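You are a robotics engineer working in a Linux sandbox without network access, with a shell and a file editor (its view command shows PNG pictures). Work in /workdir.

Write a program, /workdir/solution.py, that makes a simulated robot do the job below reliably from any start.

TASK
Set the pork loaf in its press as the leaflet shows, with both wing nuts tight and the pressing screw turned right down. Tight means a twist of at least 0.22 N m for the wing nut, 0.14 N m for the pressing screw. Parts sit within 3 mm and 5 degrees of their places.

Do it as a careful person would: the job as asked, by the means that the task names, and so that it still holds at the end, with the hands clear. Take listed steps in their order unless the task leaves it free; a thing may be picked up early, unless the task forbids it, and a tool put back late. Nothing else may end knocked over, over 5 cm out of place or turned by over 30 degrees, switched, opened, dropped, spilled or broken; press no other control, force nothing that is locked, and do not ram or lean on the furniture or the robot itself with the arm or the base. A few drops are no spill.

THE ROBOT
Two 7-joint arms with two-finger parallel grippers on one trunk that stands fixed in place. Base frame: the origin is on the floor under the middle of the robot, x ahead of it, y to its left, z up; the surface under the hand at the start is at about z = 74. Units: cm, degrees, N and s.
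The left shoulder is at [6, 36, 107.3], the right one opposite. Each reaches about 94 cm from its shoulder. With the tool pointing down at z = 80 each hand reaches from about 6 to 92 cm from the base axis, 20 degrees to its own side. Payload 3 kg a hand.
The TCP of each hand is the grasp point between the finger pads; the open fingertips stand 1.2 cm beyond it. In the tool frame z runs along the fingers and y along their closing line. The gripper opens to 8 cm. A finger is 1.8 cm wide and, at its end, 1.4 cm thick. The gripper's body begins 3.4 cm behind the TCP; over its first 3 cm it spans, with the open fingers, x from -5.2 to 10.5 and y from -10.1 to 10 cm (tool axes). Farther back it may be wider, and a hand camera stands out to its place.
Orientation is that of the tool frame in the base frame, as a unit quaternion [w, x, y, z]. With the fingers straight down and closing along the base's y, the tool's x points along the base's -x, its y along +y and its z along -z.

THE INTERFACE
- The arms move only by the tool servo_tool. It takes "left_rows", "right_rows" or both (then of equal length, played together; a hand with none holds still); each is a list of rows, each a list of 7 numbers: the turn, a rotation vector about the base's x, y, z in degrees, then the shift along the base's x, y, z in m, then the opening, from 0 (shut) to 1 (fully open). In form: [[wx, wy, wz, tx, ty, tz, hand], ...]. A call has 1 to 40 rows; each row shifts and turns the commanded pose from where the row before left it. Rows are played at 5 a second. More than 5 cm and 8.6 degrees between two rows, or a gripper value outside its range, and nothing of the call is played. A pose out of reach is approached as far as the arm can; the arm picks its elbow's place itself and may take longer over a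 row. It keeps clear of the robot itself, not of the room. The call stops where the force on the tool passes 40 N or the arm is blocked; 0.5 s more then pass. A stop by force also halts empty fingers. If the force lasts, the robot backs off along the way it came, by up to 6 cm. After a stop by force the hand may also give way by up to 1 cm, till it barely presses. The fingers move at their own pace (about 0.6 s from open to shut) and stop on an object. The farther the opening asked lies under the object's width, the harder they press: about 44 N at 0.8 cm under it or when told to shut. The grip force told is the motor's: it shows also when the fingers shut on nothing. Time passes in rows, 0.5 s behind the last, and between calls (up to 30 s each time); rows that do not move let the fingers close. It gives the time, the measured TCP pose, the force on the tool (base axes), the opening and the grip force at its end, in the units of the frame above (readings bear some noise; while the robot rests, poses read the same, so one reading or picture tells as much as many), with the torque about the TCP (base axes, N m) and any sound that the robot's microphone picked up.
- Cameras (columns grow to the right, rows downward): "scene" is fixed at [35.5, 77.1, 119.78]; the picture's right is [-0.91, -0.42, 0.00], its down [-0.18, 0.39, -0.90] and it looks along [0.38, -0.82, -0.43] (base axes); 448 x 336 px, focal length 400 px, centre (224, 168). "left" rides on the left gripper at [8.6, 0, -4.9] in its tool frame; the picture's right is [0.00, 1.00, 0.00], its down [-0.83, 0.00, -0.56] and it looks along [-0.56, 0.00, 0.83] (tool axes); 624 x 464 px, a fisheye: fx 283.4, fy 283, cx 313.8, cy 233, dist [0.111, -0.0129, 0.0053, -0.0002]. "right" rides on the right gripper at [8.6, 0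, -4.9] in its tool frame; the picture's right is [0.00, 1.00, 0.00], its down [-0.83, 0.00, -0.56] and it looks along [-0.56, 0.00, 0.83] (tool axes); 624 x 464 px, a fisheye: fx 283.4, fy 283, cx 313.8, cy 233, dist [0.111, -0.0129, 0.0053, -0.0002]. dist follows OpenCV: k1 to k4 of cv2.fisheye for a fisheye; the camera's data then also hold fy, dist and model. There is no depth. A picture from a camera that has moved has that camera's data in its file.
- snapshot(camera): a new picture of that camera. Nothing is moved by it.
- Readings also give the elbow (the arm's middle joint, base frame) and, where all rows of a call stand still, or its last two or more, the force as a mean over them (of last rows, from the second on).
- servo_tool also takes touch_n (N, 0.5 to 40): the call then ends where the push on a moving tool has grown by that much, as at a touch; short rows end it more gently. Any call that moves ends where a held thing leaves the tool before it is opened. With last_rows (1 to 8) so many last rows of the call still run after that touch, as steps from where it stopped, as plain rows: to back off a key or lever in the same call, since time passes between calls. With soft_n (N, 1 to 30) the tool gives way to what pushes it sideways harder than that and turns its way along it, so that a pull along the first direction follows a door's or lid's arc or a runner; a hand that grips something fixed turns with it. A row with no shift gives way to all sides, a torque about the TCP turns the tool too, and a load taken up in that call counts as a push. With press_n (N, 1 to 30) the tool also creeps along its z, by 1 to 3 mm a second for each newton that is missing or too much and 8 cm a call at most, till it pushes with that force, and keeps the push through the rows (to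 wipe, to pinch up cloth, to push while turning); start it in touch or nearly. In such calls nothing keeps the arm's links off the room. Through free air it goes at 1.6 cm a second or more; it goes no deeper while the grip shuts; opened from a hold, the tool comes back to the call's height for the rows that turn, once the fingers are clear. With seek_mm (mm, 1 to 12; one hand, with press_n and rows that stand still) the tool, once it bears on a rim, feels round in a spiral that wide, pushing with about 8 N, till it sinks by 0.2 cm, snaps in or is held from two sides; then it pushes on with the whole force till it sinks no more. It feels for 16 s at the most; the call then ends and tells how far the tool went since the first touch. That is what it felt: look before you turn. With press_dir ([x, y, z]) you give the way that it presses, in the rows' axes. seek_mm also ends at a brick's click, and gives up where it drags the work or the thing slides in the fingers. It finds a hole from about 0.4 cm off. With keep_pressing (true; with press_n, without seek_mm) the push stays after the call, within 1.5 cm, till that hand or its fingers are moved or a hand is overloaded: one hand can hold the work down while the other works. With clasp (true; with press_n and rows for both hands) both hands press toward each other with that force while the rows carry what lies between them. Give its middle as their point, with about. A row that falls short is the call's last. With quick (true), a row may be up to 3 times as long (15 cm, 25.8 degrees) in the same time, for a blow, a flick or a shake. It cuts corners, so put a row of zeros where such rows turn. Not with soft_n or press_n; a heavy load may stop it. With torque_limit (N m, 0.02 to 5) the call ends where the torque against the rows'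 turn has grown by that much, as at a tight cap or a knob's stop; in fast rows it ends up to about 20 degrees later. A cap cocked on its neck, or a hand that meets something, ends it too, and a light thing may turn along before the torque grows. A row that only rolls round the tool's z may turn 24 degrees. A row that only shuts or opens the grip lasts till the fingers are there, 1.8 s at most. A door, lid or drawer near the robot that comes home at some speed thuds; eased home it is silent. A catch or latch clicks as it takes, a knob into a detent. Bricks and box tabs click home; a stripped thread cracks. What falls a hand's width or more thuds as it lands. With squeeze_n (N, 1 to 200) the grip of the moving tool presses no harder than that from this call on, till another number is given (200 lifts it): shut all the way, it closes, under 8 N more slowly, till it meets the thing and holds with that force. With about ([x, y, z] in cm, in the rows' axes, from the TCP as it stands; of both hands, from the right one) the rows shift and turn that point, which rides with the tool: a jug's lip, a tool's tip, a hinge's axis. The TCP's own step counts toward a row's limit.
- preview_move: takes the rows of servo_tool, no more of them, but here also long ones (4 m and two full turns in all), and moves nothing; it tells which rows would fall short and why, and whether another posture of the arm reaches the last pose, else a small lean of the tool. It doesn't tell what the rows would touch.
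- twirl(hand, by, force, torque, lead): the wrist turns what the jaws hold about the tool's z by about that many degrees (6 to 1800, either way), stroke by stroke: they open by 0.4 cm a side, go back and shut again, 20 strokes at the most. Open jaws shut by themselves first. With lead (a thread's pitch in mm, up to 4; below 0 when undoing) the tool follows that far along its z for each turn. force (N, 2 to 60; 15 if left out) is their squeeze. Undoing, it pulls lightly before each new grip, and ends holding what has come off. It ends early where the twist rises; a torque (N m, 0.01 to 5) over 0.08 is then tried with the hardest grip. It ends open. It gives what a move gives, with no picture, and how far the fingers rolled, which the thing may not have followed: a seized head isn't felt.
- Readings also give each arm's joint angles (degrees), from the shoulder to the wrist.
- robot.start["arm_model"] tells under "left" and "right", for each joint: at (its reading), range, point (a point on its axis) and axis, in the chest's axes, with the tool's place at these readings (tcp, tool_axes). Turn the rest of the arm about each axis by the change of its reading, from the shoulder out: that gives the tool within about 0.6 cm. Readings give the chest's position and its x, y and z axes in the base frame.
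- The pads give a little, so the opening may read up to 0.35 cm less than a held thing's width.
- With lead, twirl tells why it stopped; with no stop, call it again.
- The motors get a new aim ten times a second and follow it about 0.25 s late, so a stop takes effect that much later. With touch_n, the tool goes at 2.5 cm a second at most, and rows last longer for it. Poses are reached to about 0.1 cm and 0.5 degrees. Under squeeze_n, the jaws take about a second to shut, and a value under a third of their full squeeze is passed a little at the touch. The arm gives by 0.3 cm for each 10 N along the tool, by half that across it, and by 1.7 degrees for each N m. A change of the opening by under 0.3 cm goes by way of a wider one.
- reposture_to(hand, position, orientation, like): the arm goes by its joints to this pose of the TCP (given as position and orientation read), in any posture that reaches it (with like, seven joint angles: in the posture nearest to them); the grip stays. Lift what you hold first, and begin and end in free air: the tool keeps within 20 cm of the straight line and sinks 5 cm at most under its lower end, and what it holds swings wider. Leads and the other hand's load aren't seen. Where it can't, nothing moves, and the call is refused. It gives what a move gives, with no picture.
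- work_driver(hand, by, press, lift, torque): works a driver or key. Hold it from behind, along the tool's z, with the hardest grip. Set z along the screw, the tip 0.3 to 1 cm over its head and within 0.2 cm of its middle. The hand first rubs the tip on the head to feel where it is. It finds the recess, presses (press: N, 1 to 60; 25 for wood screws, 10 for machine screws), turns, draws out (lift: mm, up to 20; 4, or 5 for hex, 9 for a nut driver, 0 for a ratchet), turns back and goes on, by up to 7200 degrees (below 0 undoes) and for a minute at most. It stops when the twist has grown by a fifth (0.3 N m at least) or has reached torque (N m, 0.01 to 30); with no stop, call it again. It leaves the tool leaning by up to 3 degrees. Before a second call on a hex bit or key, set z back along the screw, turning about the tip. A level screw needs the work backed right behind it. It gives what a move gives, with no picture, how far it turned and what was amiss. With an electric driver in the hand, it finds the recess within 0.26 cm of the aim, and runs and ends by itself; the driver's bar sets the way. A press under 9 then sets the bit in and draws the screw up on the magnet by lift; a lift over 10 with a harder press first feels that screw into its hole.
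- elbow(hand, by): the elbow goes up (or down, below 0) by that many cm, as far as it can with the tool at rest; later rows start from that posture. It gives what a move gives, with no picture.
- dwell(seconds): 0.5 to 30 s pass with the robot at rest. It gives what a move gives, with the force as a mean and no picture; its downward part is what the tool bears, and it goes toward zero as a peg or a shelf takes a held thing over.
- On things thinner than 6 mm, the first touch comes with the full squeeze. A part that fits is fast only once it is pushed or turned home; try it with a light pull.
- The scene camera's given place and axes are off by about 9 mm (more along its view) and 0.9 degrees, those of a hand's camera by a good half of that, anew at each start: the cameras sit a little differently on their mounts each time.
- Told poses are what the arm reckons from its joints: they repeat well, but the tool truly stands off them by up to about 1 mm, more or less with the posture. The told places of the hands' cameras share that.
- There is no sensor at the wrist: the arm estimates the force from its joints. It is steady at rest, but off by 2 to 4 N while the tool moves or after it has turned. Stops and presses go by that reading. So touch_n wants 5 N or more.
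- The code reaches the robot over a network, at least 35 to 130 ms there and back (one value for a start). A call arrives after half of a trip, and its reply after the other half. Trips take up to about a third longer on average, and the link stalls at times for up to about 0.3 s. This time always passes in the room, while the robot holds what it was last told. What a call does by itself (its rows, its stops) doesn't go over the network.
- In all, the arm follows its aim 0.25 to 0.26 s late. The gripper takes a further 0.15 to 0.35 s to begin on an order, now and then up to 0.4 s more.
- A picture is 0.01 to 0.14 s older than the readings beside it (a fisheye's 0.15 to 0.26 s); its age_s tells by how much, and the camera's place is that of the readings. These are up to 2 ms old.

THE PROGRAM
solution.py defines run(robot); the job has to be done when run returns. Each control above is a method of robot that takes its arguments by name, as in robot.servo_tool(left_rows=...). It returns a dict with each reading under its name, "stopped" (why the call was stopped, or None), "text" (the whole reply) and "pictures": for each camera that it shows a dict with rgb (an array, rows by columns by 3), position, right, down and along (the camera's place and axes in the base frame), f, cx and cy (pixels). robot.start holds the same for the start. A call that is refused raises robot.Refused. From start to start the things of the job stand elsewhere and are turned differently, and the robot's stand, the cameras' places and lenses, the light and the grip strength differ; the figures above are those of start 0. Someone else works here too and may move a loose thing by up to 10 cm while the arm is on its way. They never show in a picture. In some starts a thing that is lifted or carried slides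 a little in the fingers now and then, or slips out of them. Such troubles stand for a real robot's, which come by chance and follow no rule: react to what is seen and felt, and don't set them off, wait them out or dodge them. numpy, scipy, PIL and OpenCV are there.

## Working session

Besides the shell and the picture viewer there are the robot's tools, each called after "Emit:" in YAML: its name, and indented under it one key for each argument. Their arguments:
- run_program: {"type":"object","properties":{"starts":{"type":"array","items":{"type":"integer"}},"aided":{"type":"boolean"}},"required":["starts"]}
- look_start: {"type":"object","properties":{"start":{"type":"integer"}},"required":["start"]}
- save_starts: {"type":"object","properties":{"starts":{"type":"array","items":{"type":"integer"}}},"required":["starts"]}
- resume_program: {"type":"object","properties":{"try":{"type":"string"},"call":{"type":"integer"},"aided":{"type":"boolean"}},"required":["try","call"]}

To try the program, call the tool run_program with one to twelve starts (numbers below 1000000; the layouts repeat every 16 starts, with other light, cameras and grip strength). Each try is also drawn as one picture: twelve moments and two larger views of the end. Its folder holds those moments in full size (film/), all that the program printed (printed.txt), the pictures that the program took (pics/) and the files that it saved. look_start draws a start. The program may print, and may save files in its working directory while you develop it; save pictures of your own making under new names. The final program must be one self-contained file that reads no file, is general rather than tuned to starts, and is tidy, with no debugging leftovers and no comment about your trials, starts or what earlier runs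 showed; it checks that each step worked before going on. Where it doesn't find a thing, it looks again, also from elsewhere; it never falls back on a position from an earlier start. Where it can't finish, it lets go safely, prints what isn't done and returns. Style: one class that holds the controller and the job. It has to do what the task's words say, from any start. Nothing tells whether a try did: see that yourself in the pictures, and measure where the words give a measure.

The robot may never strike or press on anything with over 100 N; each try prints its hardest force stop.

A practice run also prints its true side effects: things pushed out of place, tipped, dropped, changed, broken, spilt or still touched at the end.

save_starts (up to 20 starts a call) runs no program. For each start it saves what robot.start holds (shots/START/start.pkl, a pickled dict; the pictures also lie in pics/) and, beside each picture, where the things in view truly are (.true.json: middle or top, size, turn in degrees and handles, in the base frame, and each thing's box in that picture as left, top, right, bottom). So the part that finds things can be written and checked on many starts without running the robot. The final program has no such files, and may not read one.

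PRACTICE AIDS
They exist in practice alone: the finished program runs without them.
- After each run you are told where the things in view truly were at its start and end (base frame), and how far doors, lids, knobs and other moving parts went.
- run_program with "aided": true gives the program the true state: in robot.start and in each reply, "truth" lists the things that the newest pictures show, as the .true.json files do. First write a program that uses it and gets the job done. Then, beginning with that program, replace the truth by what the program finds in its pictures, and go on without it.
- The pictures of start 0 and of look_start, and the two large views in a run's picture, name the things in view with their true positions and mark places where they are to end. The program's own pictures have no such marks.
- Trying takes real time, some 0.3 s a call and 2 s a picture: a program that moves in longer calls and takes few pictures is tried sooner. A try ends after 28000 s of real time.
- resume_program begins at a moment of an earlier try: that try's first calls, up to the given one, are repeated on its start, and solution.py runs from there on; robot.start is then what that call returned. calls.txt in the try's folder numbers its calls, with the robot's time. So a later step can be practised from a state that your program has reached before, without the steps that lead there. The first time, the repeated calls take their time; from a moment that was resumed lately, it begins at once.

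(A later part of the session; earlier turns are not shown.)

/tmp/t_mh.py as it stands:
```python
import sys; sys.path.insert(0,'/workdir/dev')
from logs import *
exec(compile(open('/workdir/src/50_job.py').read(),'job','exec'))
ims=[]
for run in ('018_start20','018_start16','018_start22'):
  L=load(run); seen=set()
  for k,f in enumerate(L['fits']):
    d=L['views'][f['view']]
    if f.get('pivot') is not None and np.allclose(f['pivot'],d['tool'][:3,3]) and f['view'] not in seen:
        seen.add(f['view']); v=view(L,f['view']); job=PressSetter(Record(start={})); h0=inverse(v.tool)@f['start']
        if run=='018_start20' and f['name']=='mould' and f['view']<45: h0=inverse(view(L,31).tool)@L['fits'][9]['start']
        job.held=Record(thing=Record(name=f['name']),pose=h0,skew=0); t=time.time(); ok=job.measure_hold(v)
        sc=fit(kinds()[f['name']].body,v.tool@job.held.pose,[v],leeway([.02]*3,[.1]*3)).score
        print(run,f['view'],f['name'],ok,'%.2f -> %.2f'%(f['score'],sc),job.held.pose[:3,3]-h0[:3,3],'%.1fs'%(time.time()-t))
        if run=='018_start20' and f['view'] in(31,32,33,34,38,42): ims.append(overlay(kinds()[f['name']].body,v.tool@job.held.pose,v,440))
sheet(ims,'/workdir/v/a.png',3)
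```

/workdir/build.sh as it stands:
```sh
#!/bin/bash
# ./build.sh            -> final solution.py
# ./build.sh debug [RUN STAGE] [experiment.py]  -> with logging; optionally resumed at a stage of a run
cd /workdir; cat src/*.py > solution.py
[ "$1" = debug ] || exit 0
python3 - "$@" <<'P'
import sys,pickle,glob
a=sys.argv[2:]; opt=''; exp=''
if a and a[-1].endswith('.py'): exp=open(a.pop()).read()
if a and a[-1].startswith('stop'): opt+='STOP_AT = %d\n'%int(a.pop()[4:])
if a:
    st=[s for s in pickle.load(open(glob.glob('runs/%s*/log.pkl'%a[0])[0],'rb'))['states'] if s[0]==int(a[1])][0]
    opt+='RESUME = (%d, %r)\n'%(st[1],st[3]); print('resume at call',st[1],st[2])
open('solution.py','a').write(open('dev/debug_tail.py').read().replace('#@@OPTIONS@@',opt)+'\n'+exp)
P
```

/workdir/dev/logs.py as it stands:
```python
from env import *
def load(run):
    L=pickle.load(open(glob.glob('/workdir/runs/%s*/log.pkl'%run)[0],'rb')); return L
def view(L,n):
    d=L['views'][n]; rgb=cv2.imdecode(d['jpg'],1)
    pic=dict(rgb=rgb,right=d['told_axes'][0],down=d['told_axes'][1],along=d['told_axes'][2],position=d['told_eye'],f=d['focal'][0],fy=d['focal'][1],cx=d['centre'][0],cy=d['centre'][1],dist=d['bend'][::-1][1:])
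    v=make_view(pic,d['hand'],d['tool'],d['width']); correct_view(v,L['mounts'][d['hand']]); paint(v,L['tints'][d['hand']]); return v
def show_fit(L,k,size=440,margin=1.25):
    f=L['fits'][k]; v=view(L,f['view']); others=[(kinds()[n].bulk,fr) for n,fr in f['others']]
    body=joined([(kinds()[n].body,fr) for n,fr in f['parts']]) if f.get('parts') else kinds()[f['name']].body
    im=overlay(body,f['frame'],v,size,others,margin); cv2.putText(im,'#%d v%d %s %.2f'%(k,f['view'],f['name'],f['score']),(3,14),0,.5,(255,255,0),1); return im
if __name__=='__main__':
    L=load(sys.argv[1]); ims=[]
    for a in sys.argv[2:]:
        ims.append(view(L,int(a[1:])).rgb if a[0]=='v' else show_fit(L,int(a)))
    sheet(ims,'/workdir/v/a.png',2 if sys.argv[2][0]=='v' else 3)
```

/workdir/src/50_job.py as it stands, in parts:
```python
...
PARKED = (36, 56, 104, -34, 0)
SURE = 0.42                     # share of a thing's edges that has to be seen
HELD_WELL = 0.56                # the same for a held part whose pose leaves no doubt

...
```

View /workdir/v/a.png

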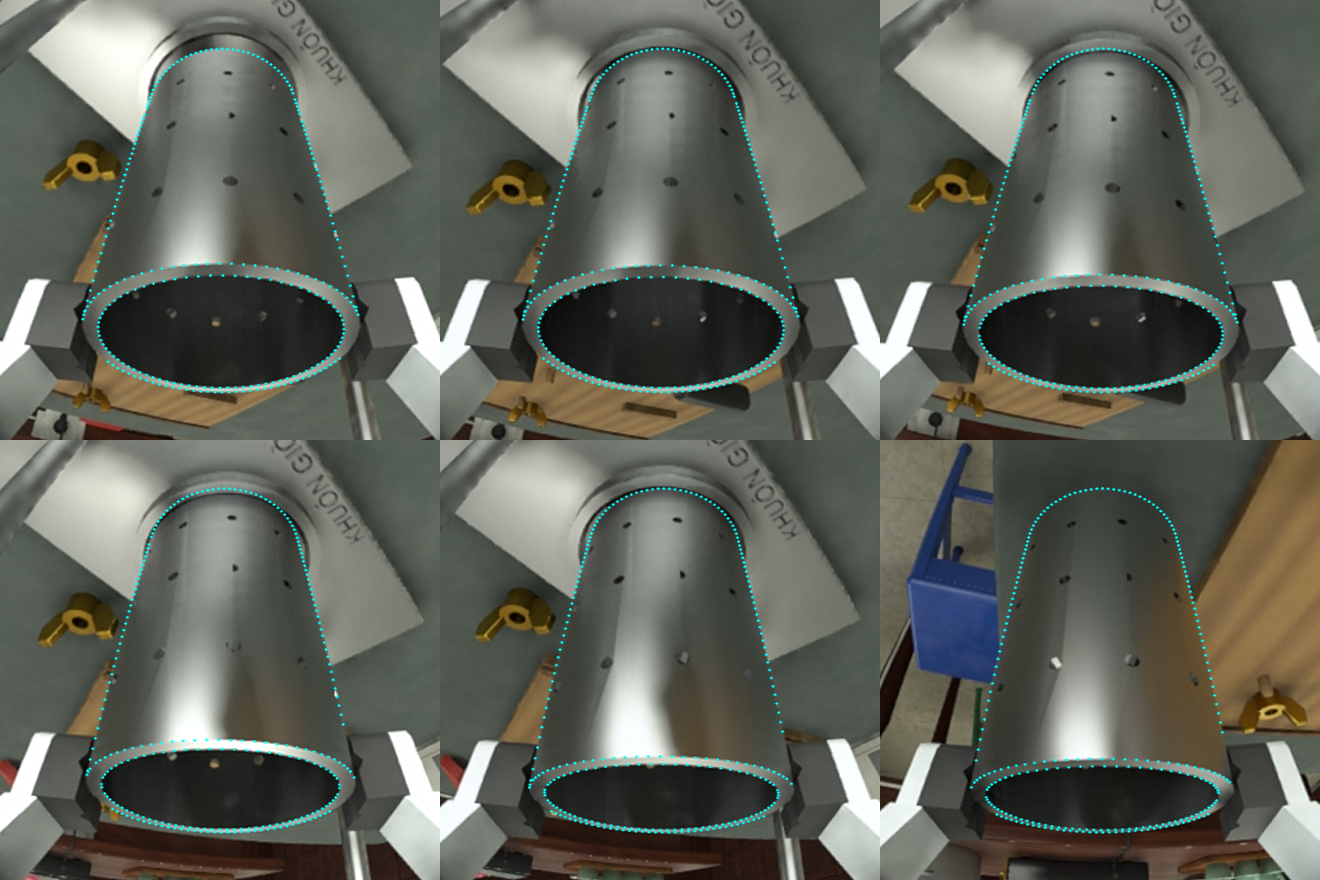

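```bash
cd /workdir && sed -i 's/^HELD_WELL = 0.56 /HELD_WELL = 0.7  /' src/50_job.py && cd dev && OMP_NUM_THREADS=1 python3 /tmp/t_mh.py | grep -v " 0.1s"; cd ..
./build.sh debug
```

```text
018_start20 31 mould True 0.33 -> 0.86 [0.01 0.02 1.67] 0.3s
018_start20 35 mould True 0.45 -> 0.79 [1.57 0.04 1.56] 1.1s
018_start20 44 mould True 0.57 -> 0.81 [2.23 0.04 1.85] 1.1s
018_start16 41 nut True 0.68 -> 0.67 [-0.02  0.02 -0.1 ] 0.9s
018_start16 42 nut True 0.68 -> 0.67 [-0.   -0.01 -0.01] 0.8s
018_start16 47 nut True 0.64 -> 0.64 [ 0.01  0.02 -0.08] 0.8s
018_start16 48 nut True 0.66 -> 0.66 [ 0.05 -0.01 -0.03] 0.8s
018_start16 53 screw True 0.67 -> 0.66 [-0.02  0.1   0.02] 0.9s
018_start16 55 screw True 0.62 -> 0.62 [-0.2   0.07 -0.02] 1.1s
018_start16 57 screw True 0.58 -> 0.58 [0.02 0.04 0.12] 1.0s
018_start16 58 screw True 0.58 -> 0.59 [-0.09  0.    0.05] 1.0s
018_start22 53 plunger True 0.63 -> 0.62 [ 0.04  0.08 -0.19] 0.6s
018_start22 54 plunger True 0.66 -> 0.66 [ 0.02 -0.06  0.  ] 0.6s
018_start22 61 tube True 0.69 -> 0.70 [ 0.1   0.01 -0.18] 0.7s
018_start22 62 tube True 0.68 -> 0.69 [-0.01  0.04  0.01] 0.7s
018_start22 69 nut True 0.65 -> 0.65 [-0.01  0.01 -0.05] 0.9s
018_start22 70 nut True 0.64 -> 0.62 [0.01 0.   0.  ] 0.9s
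```

Emit:
run_program:
  starts: [22,20,19,23]

```text
start 22: the program ran to its end; ended at 1342 s after 722 calls; force stops 0; side effects: none; picture: runs/025_start22/film.png
truly, at the start (base frame, cm): press foot middle [79.8, 8.9, 82.0], turned 95.0 degrees; steel mould middle [56.5, 25.6, 79.0], turned 165.0 degrees; wrapped pork loaf middle [75.9, 39.6, 78.7], turned 81.0 degrees; press plunger middle [82.8, 28.5, 76.3], turned -90.0 degrees; cross bar middle [60.8, -39.8, 74.6], turned -19.0 degrees; spacer tube middle [65.0, 26.5, 80.8], turned -90.0 degrees; spacer tube middle [77.0, 26.5, 80.8], turned -90.0 degrees; wing nut middle [62.5, -15.2, 75.9], turned 142.0 degrees; wing nut middle [54.9, -29.1, 75.1], turned -63.0 degrees; pressing screw middle [63.9, -0.1, 77.0], turned -23.0 degrees; bamboo board middle [71.0, -21.0, 75.7], turned -90.0 degrees; bamboo board middle [71.0, 37.0, 75.9], turned -90.0 degrees
truly, at the end (base frame, cm): press foot middle [67.1, 9.8, 82.0], turned 113.0 degrees; steel mould middle [67.2, 9.9, 79.7], turned -168.0 degrees; press plunger middle [67.2, 9.9, 84.5], turned -179.0 degrees; cross bar middle [67.1, 9.8, 87.8], turned 112.0 degrees; spacer tube middle [64.5, 16.3, 81.2], turned -101.0 degrees; spacer tube middle [69.8, 3.3, 81.2], turned -105.0 degrees; wing nut middle [69.8, 3.3, 89.5], turned 124.0 degrees; wing nut middle [64.5, 16.3, 89.5], turned 46.0 degrees; pressing screw middle [67.1, 9.8, 89.0], turned -18.0 degrees
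[23 s1] trouble: not found: leaflet
[722 s14] done: the loaf is in the press, and the nuts and the screw are tight

start 20: the program ran to its end; ended at 1230 s after 655 calls; force stops 0; side effects: gio screw is still touched; picture: runs/025_start20/film.png
truly, at the start (base frame, cm): press foot middle [69.3, 17.2, 82.0], turned -176.0 degrees; steel mould middle [80.2, 47.4, 79.3], turned 38.0 degrees; wrapped pork loaf middle [71.1, 51.5, 78.7], turned -174.0 degrees; press plunger middle [58.5, 36.0, 76.3], turned -179.0 degrees; cross bar middle [58.0, -29.1, 75.2], turned 102.0 degrees; spacer tube middle [64.4, 34.6, 80.8], turned -84.0 degrees; spacer tube middle [76.3, 35.8, 80.8], turned -84.0 degrees; wing nut middle [59.3, 7.7, 75.1], turned -141.0 degrees; wing nut middle [67.4, -24.9, 75.9], turned 17.0 degrees; pressing screw middle [72.8, 2.8, 78.2], turned 168.0 degrees; bamboo board middle [72.8, -13.5, 75.7], turned -94.0 degrees; bamboo board middle [69.3, 45.6, 75.9], turned -84.0 degrees
truly, at the end (base frame, cm): press foot middle [36.4, 56.0, 94.0], turned -103.0 degrees; steel mould middle [36.6, 56.1, 91.7], turned 126.0 degrees; press plunger middle [36.4, 56.0, 96.5], turned 97.0 degrees; cross bar middle [36.1, 56.0, 99.7], turned -103.0 degrees; spacer tube middle [38.1, 62.8, 93.4], turned -6.0 degrees; spacer tube middle [34.8, 49.2, 92.9], turned -4.0 degrees; wing nut middle [37.7, 62.7, 101.7], turned -168.0 degrees; wing nut middle [34.4, 49.0, 101.3], turned 63.0 degrees; pressing screw middle [36.0, 55.9, 101.8], turned 124.0 degrees
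[36 s1] trouble: things near the foot are not where they were
[75 s2] trouble: things near the mould are not where they were
[193 s7] trouble: the arm was stopped: stopped in row 7 (left hand): the held thing left the tool; the commanded pose is now the measured one
[638 s12] trouble: the left arm did not get where it was sent
[640 s12] trouble: the screw cannot be put there as it is held
[642 s12] trouble: the screw cannot be put there as it is held
[644 s12] trouble: the screw cannot be put there as it is held
[646 s12] trouble: the screw cannot be put there as it is held
[648 s12] trouble: the screw cannot be put there as it is held
[650 s12] trouble: the screw cannot be put there as it is held
[652 s12] trouble: the screw cannot be put there as it is held
[654 s12] trouble: the screw cannot be put there as it is held
[655 s12] not done: put the screw in place; tighten the screw; move the hands clear

start 19: the program ran to its end; ended at 1028 s after 531 calls; force stops 0; side effects: none; picture: runs/025_start19/film.png
truly, at the start (base frame, cm): press foot middle [63.6, -1.2, 82.0], turned -87.0 degrees; steel mould middle [79.9, 26.3, 79.3], turned -35.0 degrees; wrapped pork loaf middle [82.8, 40.5, 78.7], turned -155.0 degrees; press plunger middle [62.4, 33.6, 76.3], turned -147.0 degrees; cross bar middle [55.4, -33.8, 75.1], turned 126.0 degrees; spacer tube middle [66.2, 17.9, 80.8], turned -86.0 degrees; spacer tube middle [78.2, 18.7, 80.8], turned -86.0 degrees; wing nut middle [69.6, -34.1, 75.9], turned -154.0 degrees; wing nut middle [68.0, -47.7, 75.9], turned -102.0 degrees; pressing screw middle [54.7, -19.8, 77.0], turned 168.0 degrees; bamboo board middle [71.5, 28.8, 75.9], turned -86.0 degrees; bamboo board middle [70.4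, -33.9, 75.7], turned -80.0 degrees; leaflet middle [97.9, -4.7, 87.3], turned -92.0 degrees
truly, at the end (base frame, cm): press foot middle [63.5, -1.2, 82.0], turned -87.0 degrees; steel mould middle [63.6, -1.3, 79.7], turned -24.0 degrees; press plunger middle [63.6, -1.2, 84.5], turned 136.0 degrees; cross bar middle [63.6, -1.2, 87.8], turned -87.0 degrees; spacer tube middle [63.9, -8.2, 81.2], turned -111.0 degrees; spacer tube middle [63.2, 5.8, 81.2], turned -101.0 degrees; wing nut middle [63.1, 5.8, 89.5], turned 130.0 degrees; wing nut middle [63.9, -8.2, 89.5], turned -58.0 degrees; pressing screw middle [63.6, -1.2, 89.0], turned -107.0 degrees
[261 s10] trouble: things near the nut are not where they were
[531 s14] done: the loaf is in the press, and the nuts and the screw are tight

start 23: the program ran to its end; ended at 1174 s after 579 calls; force stops 0; side effects: none; picture: runs/025_start23/film.png
truly, at the start (base frame, cm): press foot middle [66.9, -7.5, 82.0], turned 140.0 degrees; steel mould middle [88.2, 27.6, 79.0], turned 82.0 degrees; wrapped pork loaf middle [74.0, 20.4, 78.7], turned 86.0 degrees; press plunger middle [86.6, -6.3, 75.5], turned -153.0 degrees; cross bar middle [84.3, -45.7, 76.1], turned -83.0 degrees; spacer tube middle [66.7, 13.0, 80.8], turned -94.0 degrees; spacer tube middle [78.7, 12.2, 80.8], turned -94.0 degrees; wing nut middle [75.9, -41.5, 75.9], turned -109.0 degrees; wing nut middle [66.2, -49.1, 75.9], turned 163.0 degrees; pressing screw middle [67.6, -24.8, 77.8], turned -151.0 degrees; bamboo board middle [73.4, 23.1, 75.9], turned -94.0 degrees
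truly, at the end (base frame, cm): press foot middle [66.4, -1.1, 82.0], turned 172.0 degrees; steel mould middle [66.4, -1.1, 79.7], turned -45.0 degrees; press plunger middle [66.5, -1.1, 84.5], turned 139.0 degrees; cross bar middle [66.4, -1.1, 87.8], turned 172.0 degrees; spacer tube middle [73.3, -2.1, 81.2], turned -88.0 degrees; spacer tube middle [59.5, -0.2, 81.2], turned -111.0 degrees; wing nut middle [59.4, -0.2, 89.5], turned -47.0 degrees; wing nut middle [73.3, -2.1, 89.5], turned 120.0 degrees; pressing screw middle [66.4, -1.1, 89.0], turned -108.0 degrees
[579 s14] done: the loaf is in the press, and the nuts and the screw are tight
```

```bash
cd /workdir; grep -v "^      fit" runs/025_start20/log.txt | awk '/stage 12/,0' | cut -c1-330; grep -v "^      fit" runs/025_start20/log.txt | awk '/stage 7/,/stage 8/' | cut -c1-260
```

```text
[617 t1139] == stage 12 install screw
[617 t1139]  pick screw left cost 1.2 lean 0 grip [0.  0.  5.3] 5.2 skew 0 final True
[621 t1150]    play {'touch_n': 7.0} l p[72.86  2.8  80.39] F[-0.2 -1.3 -1.1] Tz-0.12 w6.73  
[622 t1152]    shut l p[72.87  2.8  80.39] F[-0.5 -1.1 -1. ] Tz-0.08 w5.15 G35
[623 t1154]  picked l p[72.9   2.86 84.4 ] F[-0.8  0.  -1.4] Tz-0.06 w5.15
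[625 t1159]    aim [62.93 15.3  86.9 ] n 260  hold [-0.29 -0.01  5.07] part [ 0.05 -0.32  4.68] lean 6.4
[627 t1162]    aim [62.95 15.32 86.87] n 260  hold [-0.05  0.05  5.1 ] part [-0.03  0.25  2.44] lean 2.6
[629 t1167]    play {'touch_n': 8.0} l p[63.02 15.06 92.27] F[-0.1  1.   1.4] Tz-0.17 w5.15 stopped in row 12 (left hand): the force on the tool changed by as much as was asked; the commanded pose now l 
[630 t1176]    play {'press_n': 9, 'seek_mm': 3, 'press_dir': [0, 0, -1]} l p[62.96 15.25 92.11] F[-0.2  0.4  0.4] Tz-0.02 w5.15 stopped in row 1 (left hand): it sank and bears again, or is held from two sides; the commanded pose is now th 
[632 t1178]    aim [62.96 15.3  86.88] n 260  hold [-0.14 -0.    5.1 ] part [ 0.09 -0.06  2.4 ] lean 3.8
[634 t1180]    aim [62.95 15.31 86.87] n 260  hold [-0.17 -0.02  5.1 ] part [ 0.   -0.03  2.31] lean 0.3
[636 t1185]    play {'touch_n': 8.0} l p[63.08 15.04 92.26] F[0.2 0.4 0.5] Tz0.04 w5.15 stopped in row 12 (left hand): the force on the tool changed by as much as was asked; the commanded pose now l 
[637 t1202]    play {'press_n': 9, 'seek_mm': 4, 'press_dir': [0, 0, -1]} l p[63.07 15.39 92.09] F[ 3.9 -1.4  6. ] Tz-0.07 w5.15  
[638 t1204]    MISS left goal [63.07 15.39 94.37] is [62.78 15.53 93.02] turn [ 0.4   0.44 -0.4 ] J [10.4, 21.7, 10.7, 112.5, -9.3, 48.4, -37.5] -> [10.2, 20.5, 10.9, 112.6, -9.1, 49.9, -38.1] elbow [24.1, 31.11, 134.11] model twist -41
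[638 t1204]    TEXT t: 1203.5 | left joints allow a turn about the tool's z of: [200.0, -200.0]
trouble: the left arm did not get where it was sent
trouble: the screw cannot be put there as it is held
trouble: the screw cannot be put there as it is held
trouble: the screw cannot be put there as it is held
trouble: the screw cannot be put there as it is held
trouble: the screw cannot be put there as it is held
trouble: the screw cannot be put there as it is held
trouble: the screw cannot be put there as it is held
trouble: the screw cannot be put there as it is held
not done: put the screw in place; tighten the screw; move the hands clear
[655 t1230] end, cpu 107
[187 t369] == stage 7 install bar
[187 t369]  pick bar left cost 8.3 lean 17 grip [-2.   0.   1.4] 2.8 skew 11 final False
[191 t383]    play {'touch_n': 7.0} l p[ 57.19 -27.31  76.23] F[ 0.1  0.2 -0.6] Tz-0.09 w4.46  
[192 t384]    shut l p[ 57.21 -27.3   76.24] F[ 0.8 -0.5 -1.4] Tz-0.11 w2.85 G35
[193 t386]    play {} l p[ 57.28 -27.33  79.93] F[ 1.3 -0.4 -1.4] Tz0.01 w0.00 stopped in row 7 (left hand): the held thing left the tool; the commanded pose is now the measured one 
[193 t386]    MISS left goal [ 57.21 -27.3   80.24] is [ 57.28 -27.33  79.93] turn [0. 0. 0.] J [48.4, 77.6, 13.0, 40.8, -33.1, 58.4, -10.8] -> [47.6, 72.1, 13.4, 45.8, -32.8, 59.2, -10.7] elbow [26.51, 10.69, 109.4] model twist -15
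[193 t386]    TEXT t: 386.2 | left joints allow a turn about the tool's z of: [200.0, -140.0] | stopped in row 7 (left hand): the held thing left the tool; the commanded pose is now the measured one
trouble: the arm was stopped: stopped in row 7 (left hand): the held thing left the tool; the commanded pose is now the measured one
[216 t422]    elbow right [2.9, -38.1, -35.1] [-11.5, -33.7, -21.6]
[219 t426] survey v66 3s table 73.96 boa[ 72.8 -13.4  74.6] boa[69.4 45.7 74.6] lea[101.5  18.6  87.2] foo[62.8 15.3 82. ] bar[ 58.  -29.1  75.2]T29 nut[ 67.3 -24.9  75.9] nut[59.4  7.7 75.1] scr[72.9  2.7 78.1] peg[76.3 35.8 76.3] peg[64.4 34.6 76.3] rac[ 73.
[219 t426]  pick bar left cost 9.6 lean 18 grip [-2.   0.   1.4] 2.8 skew 11 final False
[224 t450]    play {'touch_n': 7.0} l p[ 57.36 -27.25  76.35] F[ 0.7 -0.3  0.3] Tz0.14 w3.75  
[225 t451]    shut l p[ 57.35 -27.27  76.34] F[ 0.2  0.1 -0.2] Tz0.25 w2.85 G35
[226 t453]  picked l p[ 57.35 -27.22  80.46] F[-0.3  0.6 -1.6] Tz0.02 w2.85
[231 t460]    play {'touch_n': 7.0} l p[ 55.14 -17.    75.81] F[-0.9  0.4 -1. ] Tz0.05 w2.85  
[231 t460]    letgo bar part [ 54.97 -19.03  74.07] seat [ 55.   -19.    73.96] l p[ 55.14 -17.    75.81] F[-0.9  0.4 -1. ] Tz0.05 w2.85
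[233 t463]  pick bar left cost 0.0 lean 0 grip [0.  0.  1.4] 2.8 skew 0 final True
[237 t468]    play {'touch_n': 7.0} l p[ 55.03 -19.03  75.39] F[-0.3  0.   0.4] Tz-0.11 w4.34  
[238 t469]    shut l p[ 55.01 -19.03  75.37] F[-0.1 -0.4  0.8] Tz-0.12 w2.76 G35
[239 t471]  picked l p[ 55.04 -19.01  79.3 ] F[ 0.9 -0.4 -1.3] Tz0.09 w2.76
[241 t475]    aim [62.78 15.28 87.24] n 168  hold [ 0.04 -0.01  1.25] part [-1.81 -4.11  5.88] lean 0.3
[243 t478]    aim [62.78 15.28 87.24] n 168 KEPT hold [0.03 0.   1.3 ] part [0.03 0.01 3.68] lean 0.2
[245 t482]    play {'touch_n': 8.0} l p[62.8  15.26 89.52] F[ 0.   0.4 -2.3] Tz-0.01 w2.76  
[246 t484]    play {'touch_n': 10.0} l p[62.83 15.24 88.55] F[0.8 0.  0.4] Tz0.07 w2.76 stopped in row 5 (left hand): the force on the tool changed by as much as was asked; the commanded pose now li 
[246 t484]    letgo bar part [62.8  15.26 87.25] seat [62.78 15.28 87.24] l p[62.83 15.24 88.55] F[0.8 0.  0.4] Tz0.07 w2.76
[249 t488] == stage 8 install nut
```

```bash
cd /workdir && for s in 22 19; do grep -E "STROKE|stage (9|11|13)|tight|elbow" runs/025_start$s/log.txt | sed -E 's/ t[0-9]+\]//; s/\| . p\[[^]]*\] F\[[^]]*\]//; s/ +/ /g; s/STROKE //; s/twist //; s/ w[0-9.]+ held//' | awk '{printf "%s ;", $0} /tight|stage/ {print ""}' | cut -c1-3500; done
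```

```text
[20 elbow right [-4.2, -35.8, -28.5] [-9.6, -34.4, -23.3] ;[46 elbow right [5.0, -39.1, -36.8] [-28.8, -31.7, -4.6] ;[51 elbow right [3.5, 22.9, 27.8] [3.4, 22.8, 27.8] ;[68 elbow right [37.8, 59.2, 26.1] [42.4, 57.4, 17.9] ;[156 elbow right [4.8, 41.0, 36.4] [20.6, 36.0, 15.4] ;[180 == stage 9 turn_home nut ;
[182 elbow right [15.5, 47.0, 24.3] [22.3, 45.4, 13.9] ;[187 174/141 -0.02 STOP left 0.70 J7 8 Tz0.49 w1.61 ;[190 6/6 -0.04 left 0.70 J7 13 Tz0.20 w1.61 ;[193 27/27 0.01 left 0.69 J7 39 Tz0.03 w1.61 ;[198 180/132 0.04 STOP left 0.65 J7 -6 Tz0.56 w1.61 ;[201 6/5 0.00 left 0.64 J7 -1 Tz0.05 w1.61 ;[204 43/43 0.01 left 0.63 J7 39 Tz0.11 w1.61 ;[209 180/155 -0.01 STOP left 0.58 J7 16 Tz0.56 w1.61 ;[212 6/6 -0.02 left 0.57 J7 21 Tz0.03 w1.61 ;[215 19/20 0.03 left 0.57 J7 39 Tz-0.04 w1.61 ;[220 179/146 0.11 STOP left 0.52 J7 9 Tz0.63 w1.61 ;[223 6/6 -0.02 left 0.51 J7 14 Tz0.04 w1.61 ;[226 28/28 -0.03 left 0.51 J7 40 Tz0.21 w1.61 ;[231 180/121 0.04 STOP left 0.46 J7 -14 Tz0.66 w1.61 ;[234 6/6 -0.03 left 0.46 J7 -9 Tz-0.16 w1.61 ;[237 53/53 -0.06 STOP left 0.44 J7 41 Tz0.55 w1.61 ;[240 6/6 0.00 left 0.44 J7 47 Tz-0.11 w1.61 ;[245 174/151 -0.03 STOP left 0.39 J7 20 Tz0.65 w1.61 ;[248 6/6 0.00 left 0.39 J7 26 Tz0.07 w1.61 ;[251 17/17 -0.04 left 0.38 J7 41 Tz0.01 w1.61 ;[256 180/128 0.03 STOP left 0.34 J7 -7 Tz0.44 w1.61 ;[259 6/6 0.01 left 0.33 J7 -1 Tz0.08 w1.61 ;[262 46/46 0.02 left 0.32 J7 41 Tz0.18 w1.61 ;[267 180/139 0.10 STOP left 0.27 J7 3 Tz0.60 w1.61 ;[270 6/6 -0.01 left 0.27 J7 9 Tz-0.04 w1.61 ;[273 35/35 -0.04 left 0.26 J7 42 Tz0.32 w1.61 ;[278 180/115 -0.02 STOP left 0.22 J7 -19 Tz0.54 w1.61 ;[281 6/6 0.05 left 0.21 J7 -14 Tz0.03 w1.61 ;[284 48/48 0.10 left 0.20 J7 32 Tz0.19 w1.61 ;[287 11/11 -0.03 left 0.19 J7 42 Tz-0.05 w1.61 ;[292 48/48 0.03 left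 0.18 J7 -81 Tz0.09 w1.61 ;[295 48/46 0.11 STOP left 0.16 J7 -39 Tz0.20 w1.61 ;[298 6/6 0.03 left 0.16 J7 -33 Tz0.13 w1.61 ;[301 48/48 0.02 left 0.14 J7 12 Tz0.17 w1.61 ;[304 32/18 -0.01 STOP left 0.14 J7 29 Tz0.27 w1.61 ;[307 6/6 -0.09 left 0.13 J7 34 Tz0.03 w1.61 ;[312 48/48 -0.14 left 0.12 J7 -88 Tz0.26 w1.61 ;[315 48/48 0.00 left 0.10 J7 -44 Tz0.14 w1.61 ;[318 48/48 -0.01 left 0.08 J7 1 Tz0.23 w1.61 ;[321 44/36 -0.02 STOP left 0.07 J7 35 Tz0.14 w1.61 ;[324 6/6 0.00 left 0.07 J7 40 Tz0.12 w1.61 ;[329 48/48 -0.04 left 0.05 J7 -82 Tz0.21 w1.61 ;[332 48/48 -0.01 left 0.04 J7 -38 Tz0.23 w1.61 ;[335 48/48 -0.08 left 0.02 J7 7 Tz0.17 w1.61 ;[338 39/34 0.03 STOP left 0.01 J7 39 Tz0.41 w1.61 ;[341 6/6 0.05 left 0.00 J7 44 Tz0.05 w1.61 ;[346 48/14 0.20 left 0.00 J7 -80 Tz-0.13 w1.61 ;[349 6/0 0.09 left 0.00 J7 -74 Tz0.32 w1.66 ;[352 48/0 0.18 STOP left 0.00 J7 -62 Tz-0.19 w1.68 ;[355 6/0 0.55 left 0.00 J7 -56 Tz0.05 w1.70 ;[358 6/0 0.60 left 0.00 J7 -51 Tz0.06 w1.73 ;[360 tight nut left -0.02 ;
[368 elbow right [27.6, 51.4, 25.8] [33.7, 49.3, 15.4] ;[378 == stage 11 turn_home nut ;
[384 86/86 -0.03 left 0.77 J7 43 Tz0.32 w1.70 ;[389 180/147 0.04 STOP left 0.72 J7 12 Tz0.58 w1.70 ;[392 6/6 0.00 left 0.71 J7 18 Tz-0.10 w1.70 ;[395 27/27 -0.03 left 0.70 J7 43 Tz0.22 w1.70 ;[400 179/167 0.06 STOP left 0.65 J7 32 Tz0.45 w1.70 ;[403 6/6 -0.01 left 0.64 J7 37 Tz0.16 w1.70 ;[408 186/168 0.05 STOP left 0.59 J7 26 Tz0.77 w1.70 ;[411 6/6 0.00 left 0.58 J7 32 Tz-0.06 w1.70 ;[414 13/13 0.00 left 0.58 J7 44 Tz0.11 w1.70 ;[419 180/150 0.00 STOP left 0.53 J7 16 Tz0.55 w1.70 ;[422 6/6 -0.01 left 0.53 J7 22 Tz-0.08 w1.70 ;[425 24/24 0.02 left 0.52 J7 44 Tz0.32 w1.70 ;[430 180/173 0.07 STOP left 0.46 J7 38 Tz0.60 w1.70 ;[433 6/6 0.01 left 0.45 J7 44 Tz-0.10 w1.70 ;[438 181/170 -0.06 STOP left 0.40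 J7 34 Tz0.67 w1.70 ;[441 6/6 0.00 left 0.39 J7 40 Tz0.01 w1.70 ;[446 185/145 0.03 STOP left 0.34 J7 6 Tz0.36 w1.61 ;[449 6/6 0.03 left 0.34 J7 12 Tz0.20 w1.61 ;[452 34/35 -0.04 left 0.33 J7 45 Tz0.22 w1.61 ;[457 180/152 0.01 STOP left 0.28 J7 18 Tz0.50 w1.61 ;[460 6/6 0.00 left 0.27 J7 24 Tz0.04 w1.61 ;[463 22/22 -0.05 left 0.27 J7 45 Tz0.19 w1.61 ;[468 180/164 0.01 STOP left 0.21 J7 30 Tz0.64 w1.61 ;[471 6/6 -0.02 left 0.21 J7 36 Tz-0.02 w1.61 ;[476 48/45 -0.02 STOP left 0.19 J7 -93 Tz0.31 w1.61 ;[479 6/6 0.08 left 0.19 J7 -87 Tz-0.05 w1.61 ;[482 48/48 -0.06 left 0.17 J7 -42 Tz0.24 w1.61 ;[485 48/48 -0.06 left 0.16 J7 4 Tz0.26 w1.61 ;[488 43/43 -0.02 left 0.14 J7 45 Tz0.23 w1.61 ;[493 48/48 -0.03 left 0.12 J7 -80 Tz-0.06 w1.61 ;[496 48/37 0.03 STOP left 0.11 J7 -45 Tz0.17 w1.61 ;[499 6/6 -0.06 left 0.11 J7 -39 Tz-0.06 w1.61 ;[502 48/29 0.02 STOP left 0.10 J7 -12 Tz0.33 w1.61 ;[505 6/6 0.02 left 0.10 J7 -6 Tz0.16 w1.61 ;[508 48/48 -0.01 left 0.08 J7 40 Tz0.12 w1.61 ;[513 48/48 -0.03 left 0.06 J7 -86 Tz0.04 w1.61 ;[516 48/48 0.00 left 0.05 J7 -40 Tz0.05 w1.61 ;[519 48/37 0.01 STOP left 0.04 J7 -5 Tz0.11 w1.61 ;[522 6/6 0.16 left 0.03 J7 0 Tz0.14 w1.61 ;[525 47/15 0.05 STOP left 0.03 J7 14 Tz0.14 w1.66 ;[528 6/6 0.35 left 0.03 J7 20 Tz-0.01 w1.68 ;[531 6/5 0.46 left 0.02 J7 26 Tz0.01 w1.70 ;[534 6/5 0.40 left 0.02 J7 31 Tz0.07 w1.73 ;[536 tight nut left 0.04 ;
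[551 == stage 13 turn_home screw ;
[555 elbow right [20.5, 50.9, 27.8] [20.9, 50.7, 26.9] ;[560 170/143 0.03 STOP left 0.83 J7 20 Tz0.61 w1.33 ;[563 2/3 0.02 left 0.83 J7 22 Tz0.03 w1.33 ;[566 24/24 0.00 left 0.82 J7 45 Tz0.17 w1.33 ;[571 180/154 -0.01 STOP left 0.76 J7 21 Tz0.45 w1.33 ;[574 2/2 0.01 left 0.76 J7 23 Tz-0.01 w1.33 ;[577 23/23 0.00 left 0.75 J7 45 Tz0.28 w1.33 ;[582 180/141 0.04 STOP left 0.69 J7 9 Tz0.47 w1.33 ;[585 2/2 -0.01 left 0.69 J7 11 Tz0.18 w1.33 ;[588 36/36 -0.04 left 0.67 J7 45 Tz0.17 w1.33 ;[593 180/172 0.01 STOP left 0.60 J7 37 Tz0.62 w1.33 ;[596 2/2 0.02 left 0.60 J7 39 Tz0.07 w1.33 ;[601 186/129 0.01 STOP left 0.55 J7 -8 Tz0.49 w1.33 ;[604 2/3 0.02 left 0.54 J7 -6 Tz0.10 w1.33 ;[607 54/54 -0.06 left 0.52 J7 45 Tz0.36 w1.33 ;[612 179/132 0.05 STOP left 0.47 J7 0 Tz0.60 w1.33 ;[615 2/2 -0.01 left 0.47 J7 2 Tz-0.02 w1.33 ;[618 45/45 -0.04 left 0.45 J7 45 Tz0.16 w1.33 ;[623 180/112 0.03 STOP left 0.40 J7 -19 Tz0.53 w1.33 ;[626 2/2 0.01 left 0.40 J7 -17 Tz0.03 w1.33 ;[629 66/66 -0.01 left 0.37 J7 45 Tz0.31 w1.33 ;[634 179/135 0.06 STOP left 0.32 J7 3 Tz0.37 w1.33 ;[637 2/2 0.00 left 0.31 J7 5 Tz0.05 w1.33 ;[640 42/43 -0.03 left 0.30 J7 45 Tz0.29 w1.33 ;[645 180/154 0.03 STOP left 0.23 J7 21 Tz0.66 w1.33 ;[648 2/3 0.01 left 0.23 J7 23 Tz-0.05 w1.33 ;[651 23/23 0.03 left 0.22 J7 45 Tz0.12 w1.33 ;[656 48/48 0.05 left 0.20 J7 -79 Tz0.07 w1.33 ;[659 48/41 -0.03 STOP left 0.19 J7 -40 Tz0.25 w1.33 ;[662 2/2 0.00 left 0.18 J7 -38 Tz0.10 w1.33 ;[665 48/48 0.00 left 0.16 J7 7 Tz0.09 w1.33 ;[668 40/35 -0.05 STOP left 0.15 J7 40 Tz0.38 w1.33 ;[671 2/2 0.01 left 0.15 J7 42 Tz-0.03 w1.33 ;[676 48/48 -0.01 left 0.13 J7 -83 Tz0.05 w1.33 ;[679 48/48 -0.04 left 0.11 J7 -38 Tz0.19 w1.33 ;[682 48/41 -0.03 STOP left 0.09 J7 1 Tz0.28 w1.33 ;[685 2/2 -0.07 left 0.09 J7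 3 Tz0.08 w1.33 ;[688 44/44 -0.01 left 0.07 J7 45 Tz0.27 w1.33 ;[693 48/48 0.01 left 0.05 J7 -80 Tz0.15 w1.33 ;[696 48/48 0.00 left 0.03 J7 -34 Tz0.13 w1.33 ;[699 48/48 0.00 left 0.01 J7 11 Tz0.29 w1.33 ;[702 37/30 -0.03 STOP left 0.00 J7 41 Tz0.17 w1.33 ;[705 2/0 0.21 left 0.00 J7 43 Tz-0.04 w1.33 ;[708 2/0 0.11 left 0.00 J7 46 Tz0.17 w1.33 ;[713 48/0 0.11 STOP left 0.00 J7 -114 Tz0.08 w1.36 ;[716 2/0 0.65 left 0.00 J7 -112 Tz-0.02 w1.38 ;[719 2/0 0.61 left 0.00 J7 -110 Tz0.03 w1.45 ;[721 tight screw left -0.01 ;
done: the loaf is in the press, and the nuts and the screw are tight ;
[20 elbow right [-5.0, -35.2, -27.9] [-11.1, -33.7, -22.1] ;[139 == stage 9 turn_home nut ;
[141 elbow right [-1.6, 27.5, 30.3] [10.3, 25.2, 16.8] ;[146 181/181 0.01 left 0.73 J7 40 Tz0.17 w1.67 ;[151 180/180 -0.16 left 0.67 J7 40 Tz0.31 w1.70 ;[156 179/179 -0.15 left 0.61 J7 39 Tz0.30 w1.67 ;[161 180/180 -0.05 left 0.54 J7 39 Tz0.44 w1.70 ;[166 180/180 0.21 left 0.48 J7 40 Tz0.11 w1.67 ;[169 6/6 -0.04 left 0.48 J7 46 Tz0.18 w1.67 ;[174 174/175 0.10 left 0.42 J7 40 Tz0.14 w1.70 ;[179 180/180 0.01 left 0.36 J7 40 Tz0.12 w1.67 ;[184 180/181 -0.18 left 0.29 J7 40 Tz0.39 w1.70 ;[189 179/180 -0.16 left 0.23 J7 40 Tz0.47 w1.70 ;[194 48/48 0.12 left 0.22 J7 -82 Tz-0.14 w1.67 ;[197 48/48 0.02 STOP left 0.20 J7 -38 Tz0.30 w1.67 ;[200 6/6 0.05 left 0.20 J7 -32 Tz-0.18 w1.67 ;[203 48/48 0.00 left 0.18 J7 13 Tz0.05 w1.67 ;[206 29/29 -0.06 left 0.17 J7 41 Tz0.03 w1.67 ;[211 48/48 -0.04 left 0.15 J7 -83 Tz0.09 w1.67 ;[214 48/48 -0.06 left 0.14 J7 -38 Tz-0.02 w1.67 ;[217 48/48 0.22 left 0.12 J7 7 Tz-0.01 w1.67 ;[220 6/6 0.00 left 0.12 J7 12 Tz-0.14 w1.67 ;[223 31/31 -0.09 left 0.11 J7 42 Tz0.22 w1.67 ;[228 48/48 -0.08 left 0.09 J7 -81 Tz-0.04 w1.67 ;[231 48/48 -0.13 left 0.07 J7 -36 Tz0.01 w1.67 ;[234 48/48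 -0.12 left 0.06 J7 8 Tz0.17 w1.67 ;[237 36/36 -0.15 left 0.04 J7 41 Tz0.05 w1.67 ;[242 48/48 0.05 left 0.03 J7 -81 Tz-0.05 w1.56 ;[245 48/1 -0.20 STOP left 0.03 J7 -80 Tz0.15 w1.56 ;[248 6/5 0.32 left 0.03 J7 -75 Tz-0.01 w1.60 ;[251 6/6 0.35 left 0.02 J7 -70 Tz-0.05 w1.63 ;[254 6/6 0.66 left 0.02 J7 -64 Tz-0.01 w1.67 ;[257 6/6 0.58 left 0.02 J7 -58 Tz-0.21 w1.67 ;[259 tight nut left 0.03 ;
[284 elbow right [-7.0, -35.0, -25.7] [-15.9, -33.1, -17.3] ;[289 elbow right [-16.2, 42.0, 24.9] [-10.0, 40.3, 18.1] ;[305 == stage 11 turn_home nut ;
[308 elbow right [9.8, 40.9, 34.2] [21.1, 37.2, 19.0] ;[313 180/181 -0.04 left 0.78 J7 39 Tz0.10 w1.67 ;[318 179/179 -0.17 left 0.72 J7 40 Tz0.24 w1.67 ;[323 180/180 0.09 left 0.66 J7 40 Tz0.10 w1.67 ;[328 180/180 0.10 left 0.59 J7 40 Tz0.18 w1.67 ;[333 179/180 0.32 left 0.53 J7 39 Tz0.04 w1.67 ;[336 6/6 0.04 left 0.53 J7 45 Tz0.14 w1.70 ;[341 175/175 -0.14 left 0.47 J7 40 Tz0.46 w1.67 ;[346 180/181 -0.11 left 0.41 J7 40 Tz0.28 w1.67 ;[351 178/179 0.07 left 0.34 J7 40 Tz0.09 w1.67 ;[356 180/180 -0.09 left 0.28 J7 40 Tz0.43 w1.67 ;[361 180/180 -0.03 left 0.22 J7 41 Tz0.27 w1.67 ;[366 48/48 -0.10 left 0.20 J7 -81 Tz-0.05 w1.67 ;[369 48/48 -0.10 left 0.19 J7 -37 Tz0.05 w1.67 ;[372 48/48 0.11 left 0.17 J7 8 Tz0.06 w1.67 ;[375 35/35 0.19 left 0.16 J7 41 Tz-0.18 w1.67 ;[378 6/6 0.12 left 0.16 J7 46 Tz-0.03 w1.67 ;[383 48/48 -0.02 left 0.14 J7 -75 Tz0.09 w1.67 ;[386 48/48 -0.21 left 0.12 J7 -31 Tz0.15 w1.67 ;[389 48/39 0.01 STOP left 0.11 J7 5 Tz0.25 w1.67 ;[392 6/6 -0.02 left 0.11 J7 10 Tz-0.03 w1.67 ;[395 33/33 -0.02 left 0.10 J7 41 Tz0.07 w1.67 ;[400 48/47 0.23 left 0.08 J7 -82 Tz-0.18 w1.56 ;[403 6/6 0.30 left 0.08 J7 -76 Tz0.08 w1.60 ;[406 6/6 0.14 left 0.07 J7 -71 Tz0.16 w1.63 ;[409 48/4 0.08 STOP left 0.07 J7 -66 Tz-0.03 w1.60 ;[412 6/5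 0.49 left 0.07 J7 -61 Tz0.02 w1.63 ;[415 6/6 0.40 left 0.07 J7 -56 Tz0.24 w1.67 ;[417 tight nut left 0.02 ;
[432 == stage 13 turn_home screw ;
[438 87/87 0.09 left 0.88 J7 42 Tz0.18 w1.33 ;[443 179/179 -0.09 left 0.81 J7 42 Tz0.24 w1.33 ;[448 180/181 -0.04 left 0.73 J7 43 Tz-0.01 w1.33 ;[453 179/179 0.14 left 0.66 J7 43 Tz0.27 w1.33 ;[458 180/181 -0.02 left 0.58 J7 43 Tz0.16 w1.33 ;[463 179/179 -0.02 left 0.51 J7 43 Tz0.17 w1.33 ;[468 180/181 -0.01 left 0.43 J7 44 Tz0.26 w1.33 ;[473 179/180 -0.03 left 0.36 J7 44 Tz0.36 w1.33 ;[478 180/180 -0.01 left 0.28 J7 44 Tz0.20 w1.33 ;[483 179/179 -0.01 left 0.21 J7 44 Tz0.19 w1.33 ;[488 48/48 0.11 left 0.19 J7 -79 Tz-0.02 w1.33 ;[491 48/48 0.04 left 0.17 J7 -34 Tz0.11 w1.33 ;[494 48/48 0.03 left 0.15 J7 11 Tz0.13 w1.33 ;[497 35/35 -0.02 left 0.13 J7 43 Tz0.01 w1.33 ;[502 48/48 -0.16 left 0.11 J7 -80 Tz0.02 w1.33 ;[505 48/48 -0.09 left 0.09 J7 -35 Tz-0.04 w1.33 ;[508 48/48 0.00 STOP left 0.07 J7 10 Tz0.29 w1.33 ;[511 2/3 0.04 left 0.07 J7 12 Tz-0.28 w1.33 ;[514 34/34 0.02 left 0.06 J7 44 Tz-0.04 w1.33 ;[519 48/48 0.02 left 0.04 J7 -79 Tz0.01 w1.33 ;[522 48/46 0.04 STOP left 0.02 J7 -36 Tz-0.06 w1.33 ;[525 2/1 0.95 left 0.02 J7 -34 Tz-0.01 w1.33 ;[528 2/2 0.80 left 0.02 J7 -32 Tz-0.13 w1.39 ;[530 tight screw left -0.01 ;
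done: the loaf is in the press, and the nuts and the screw are tight ;
```

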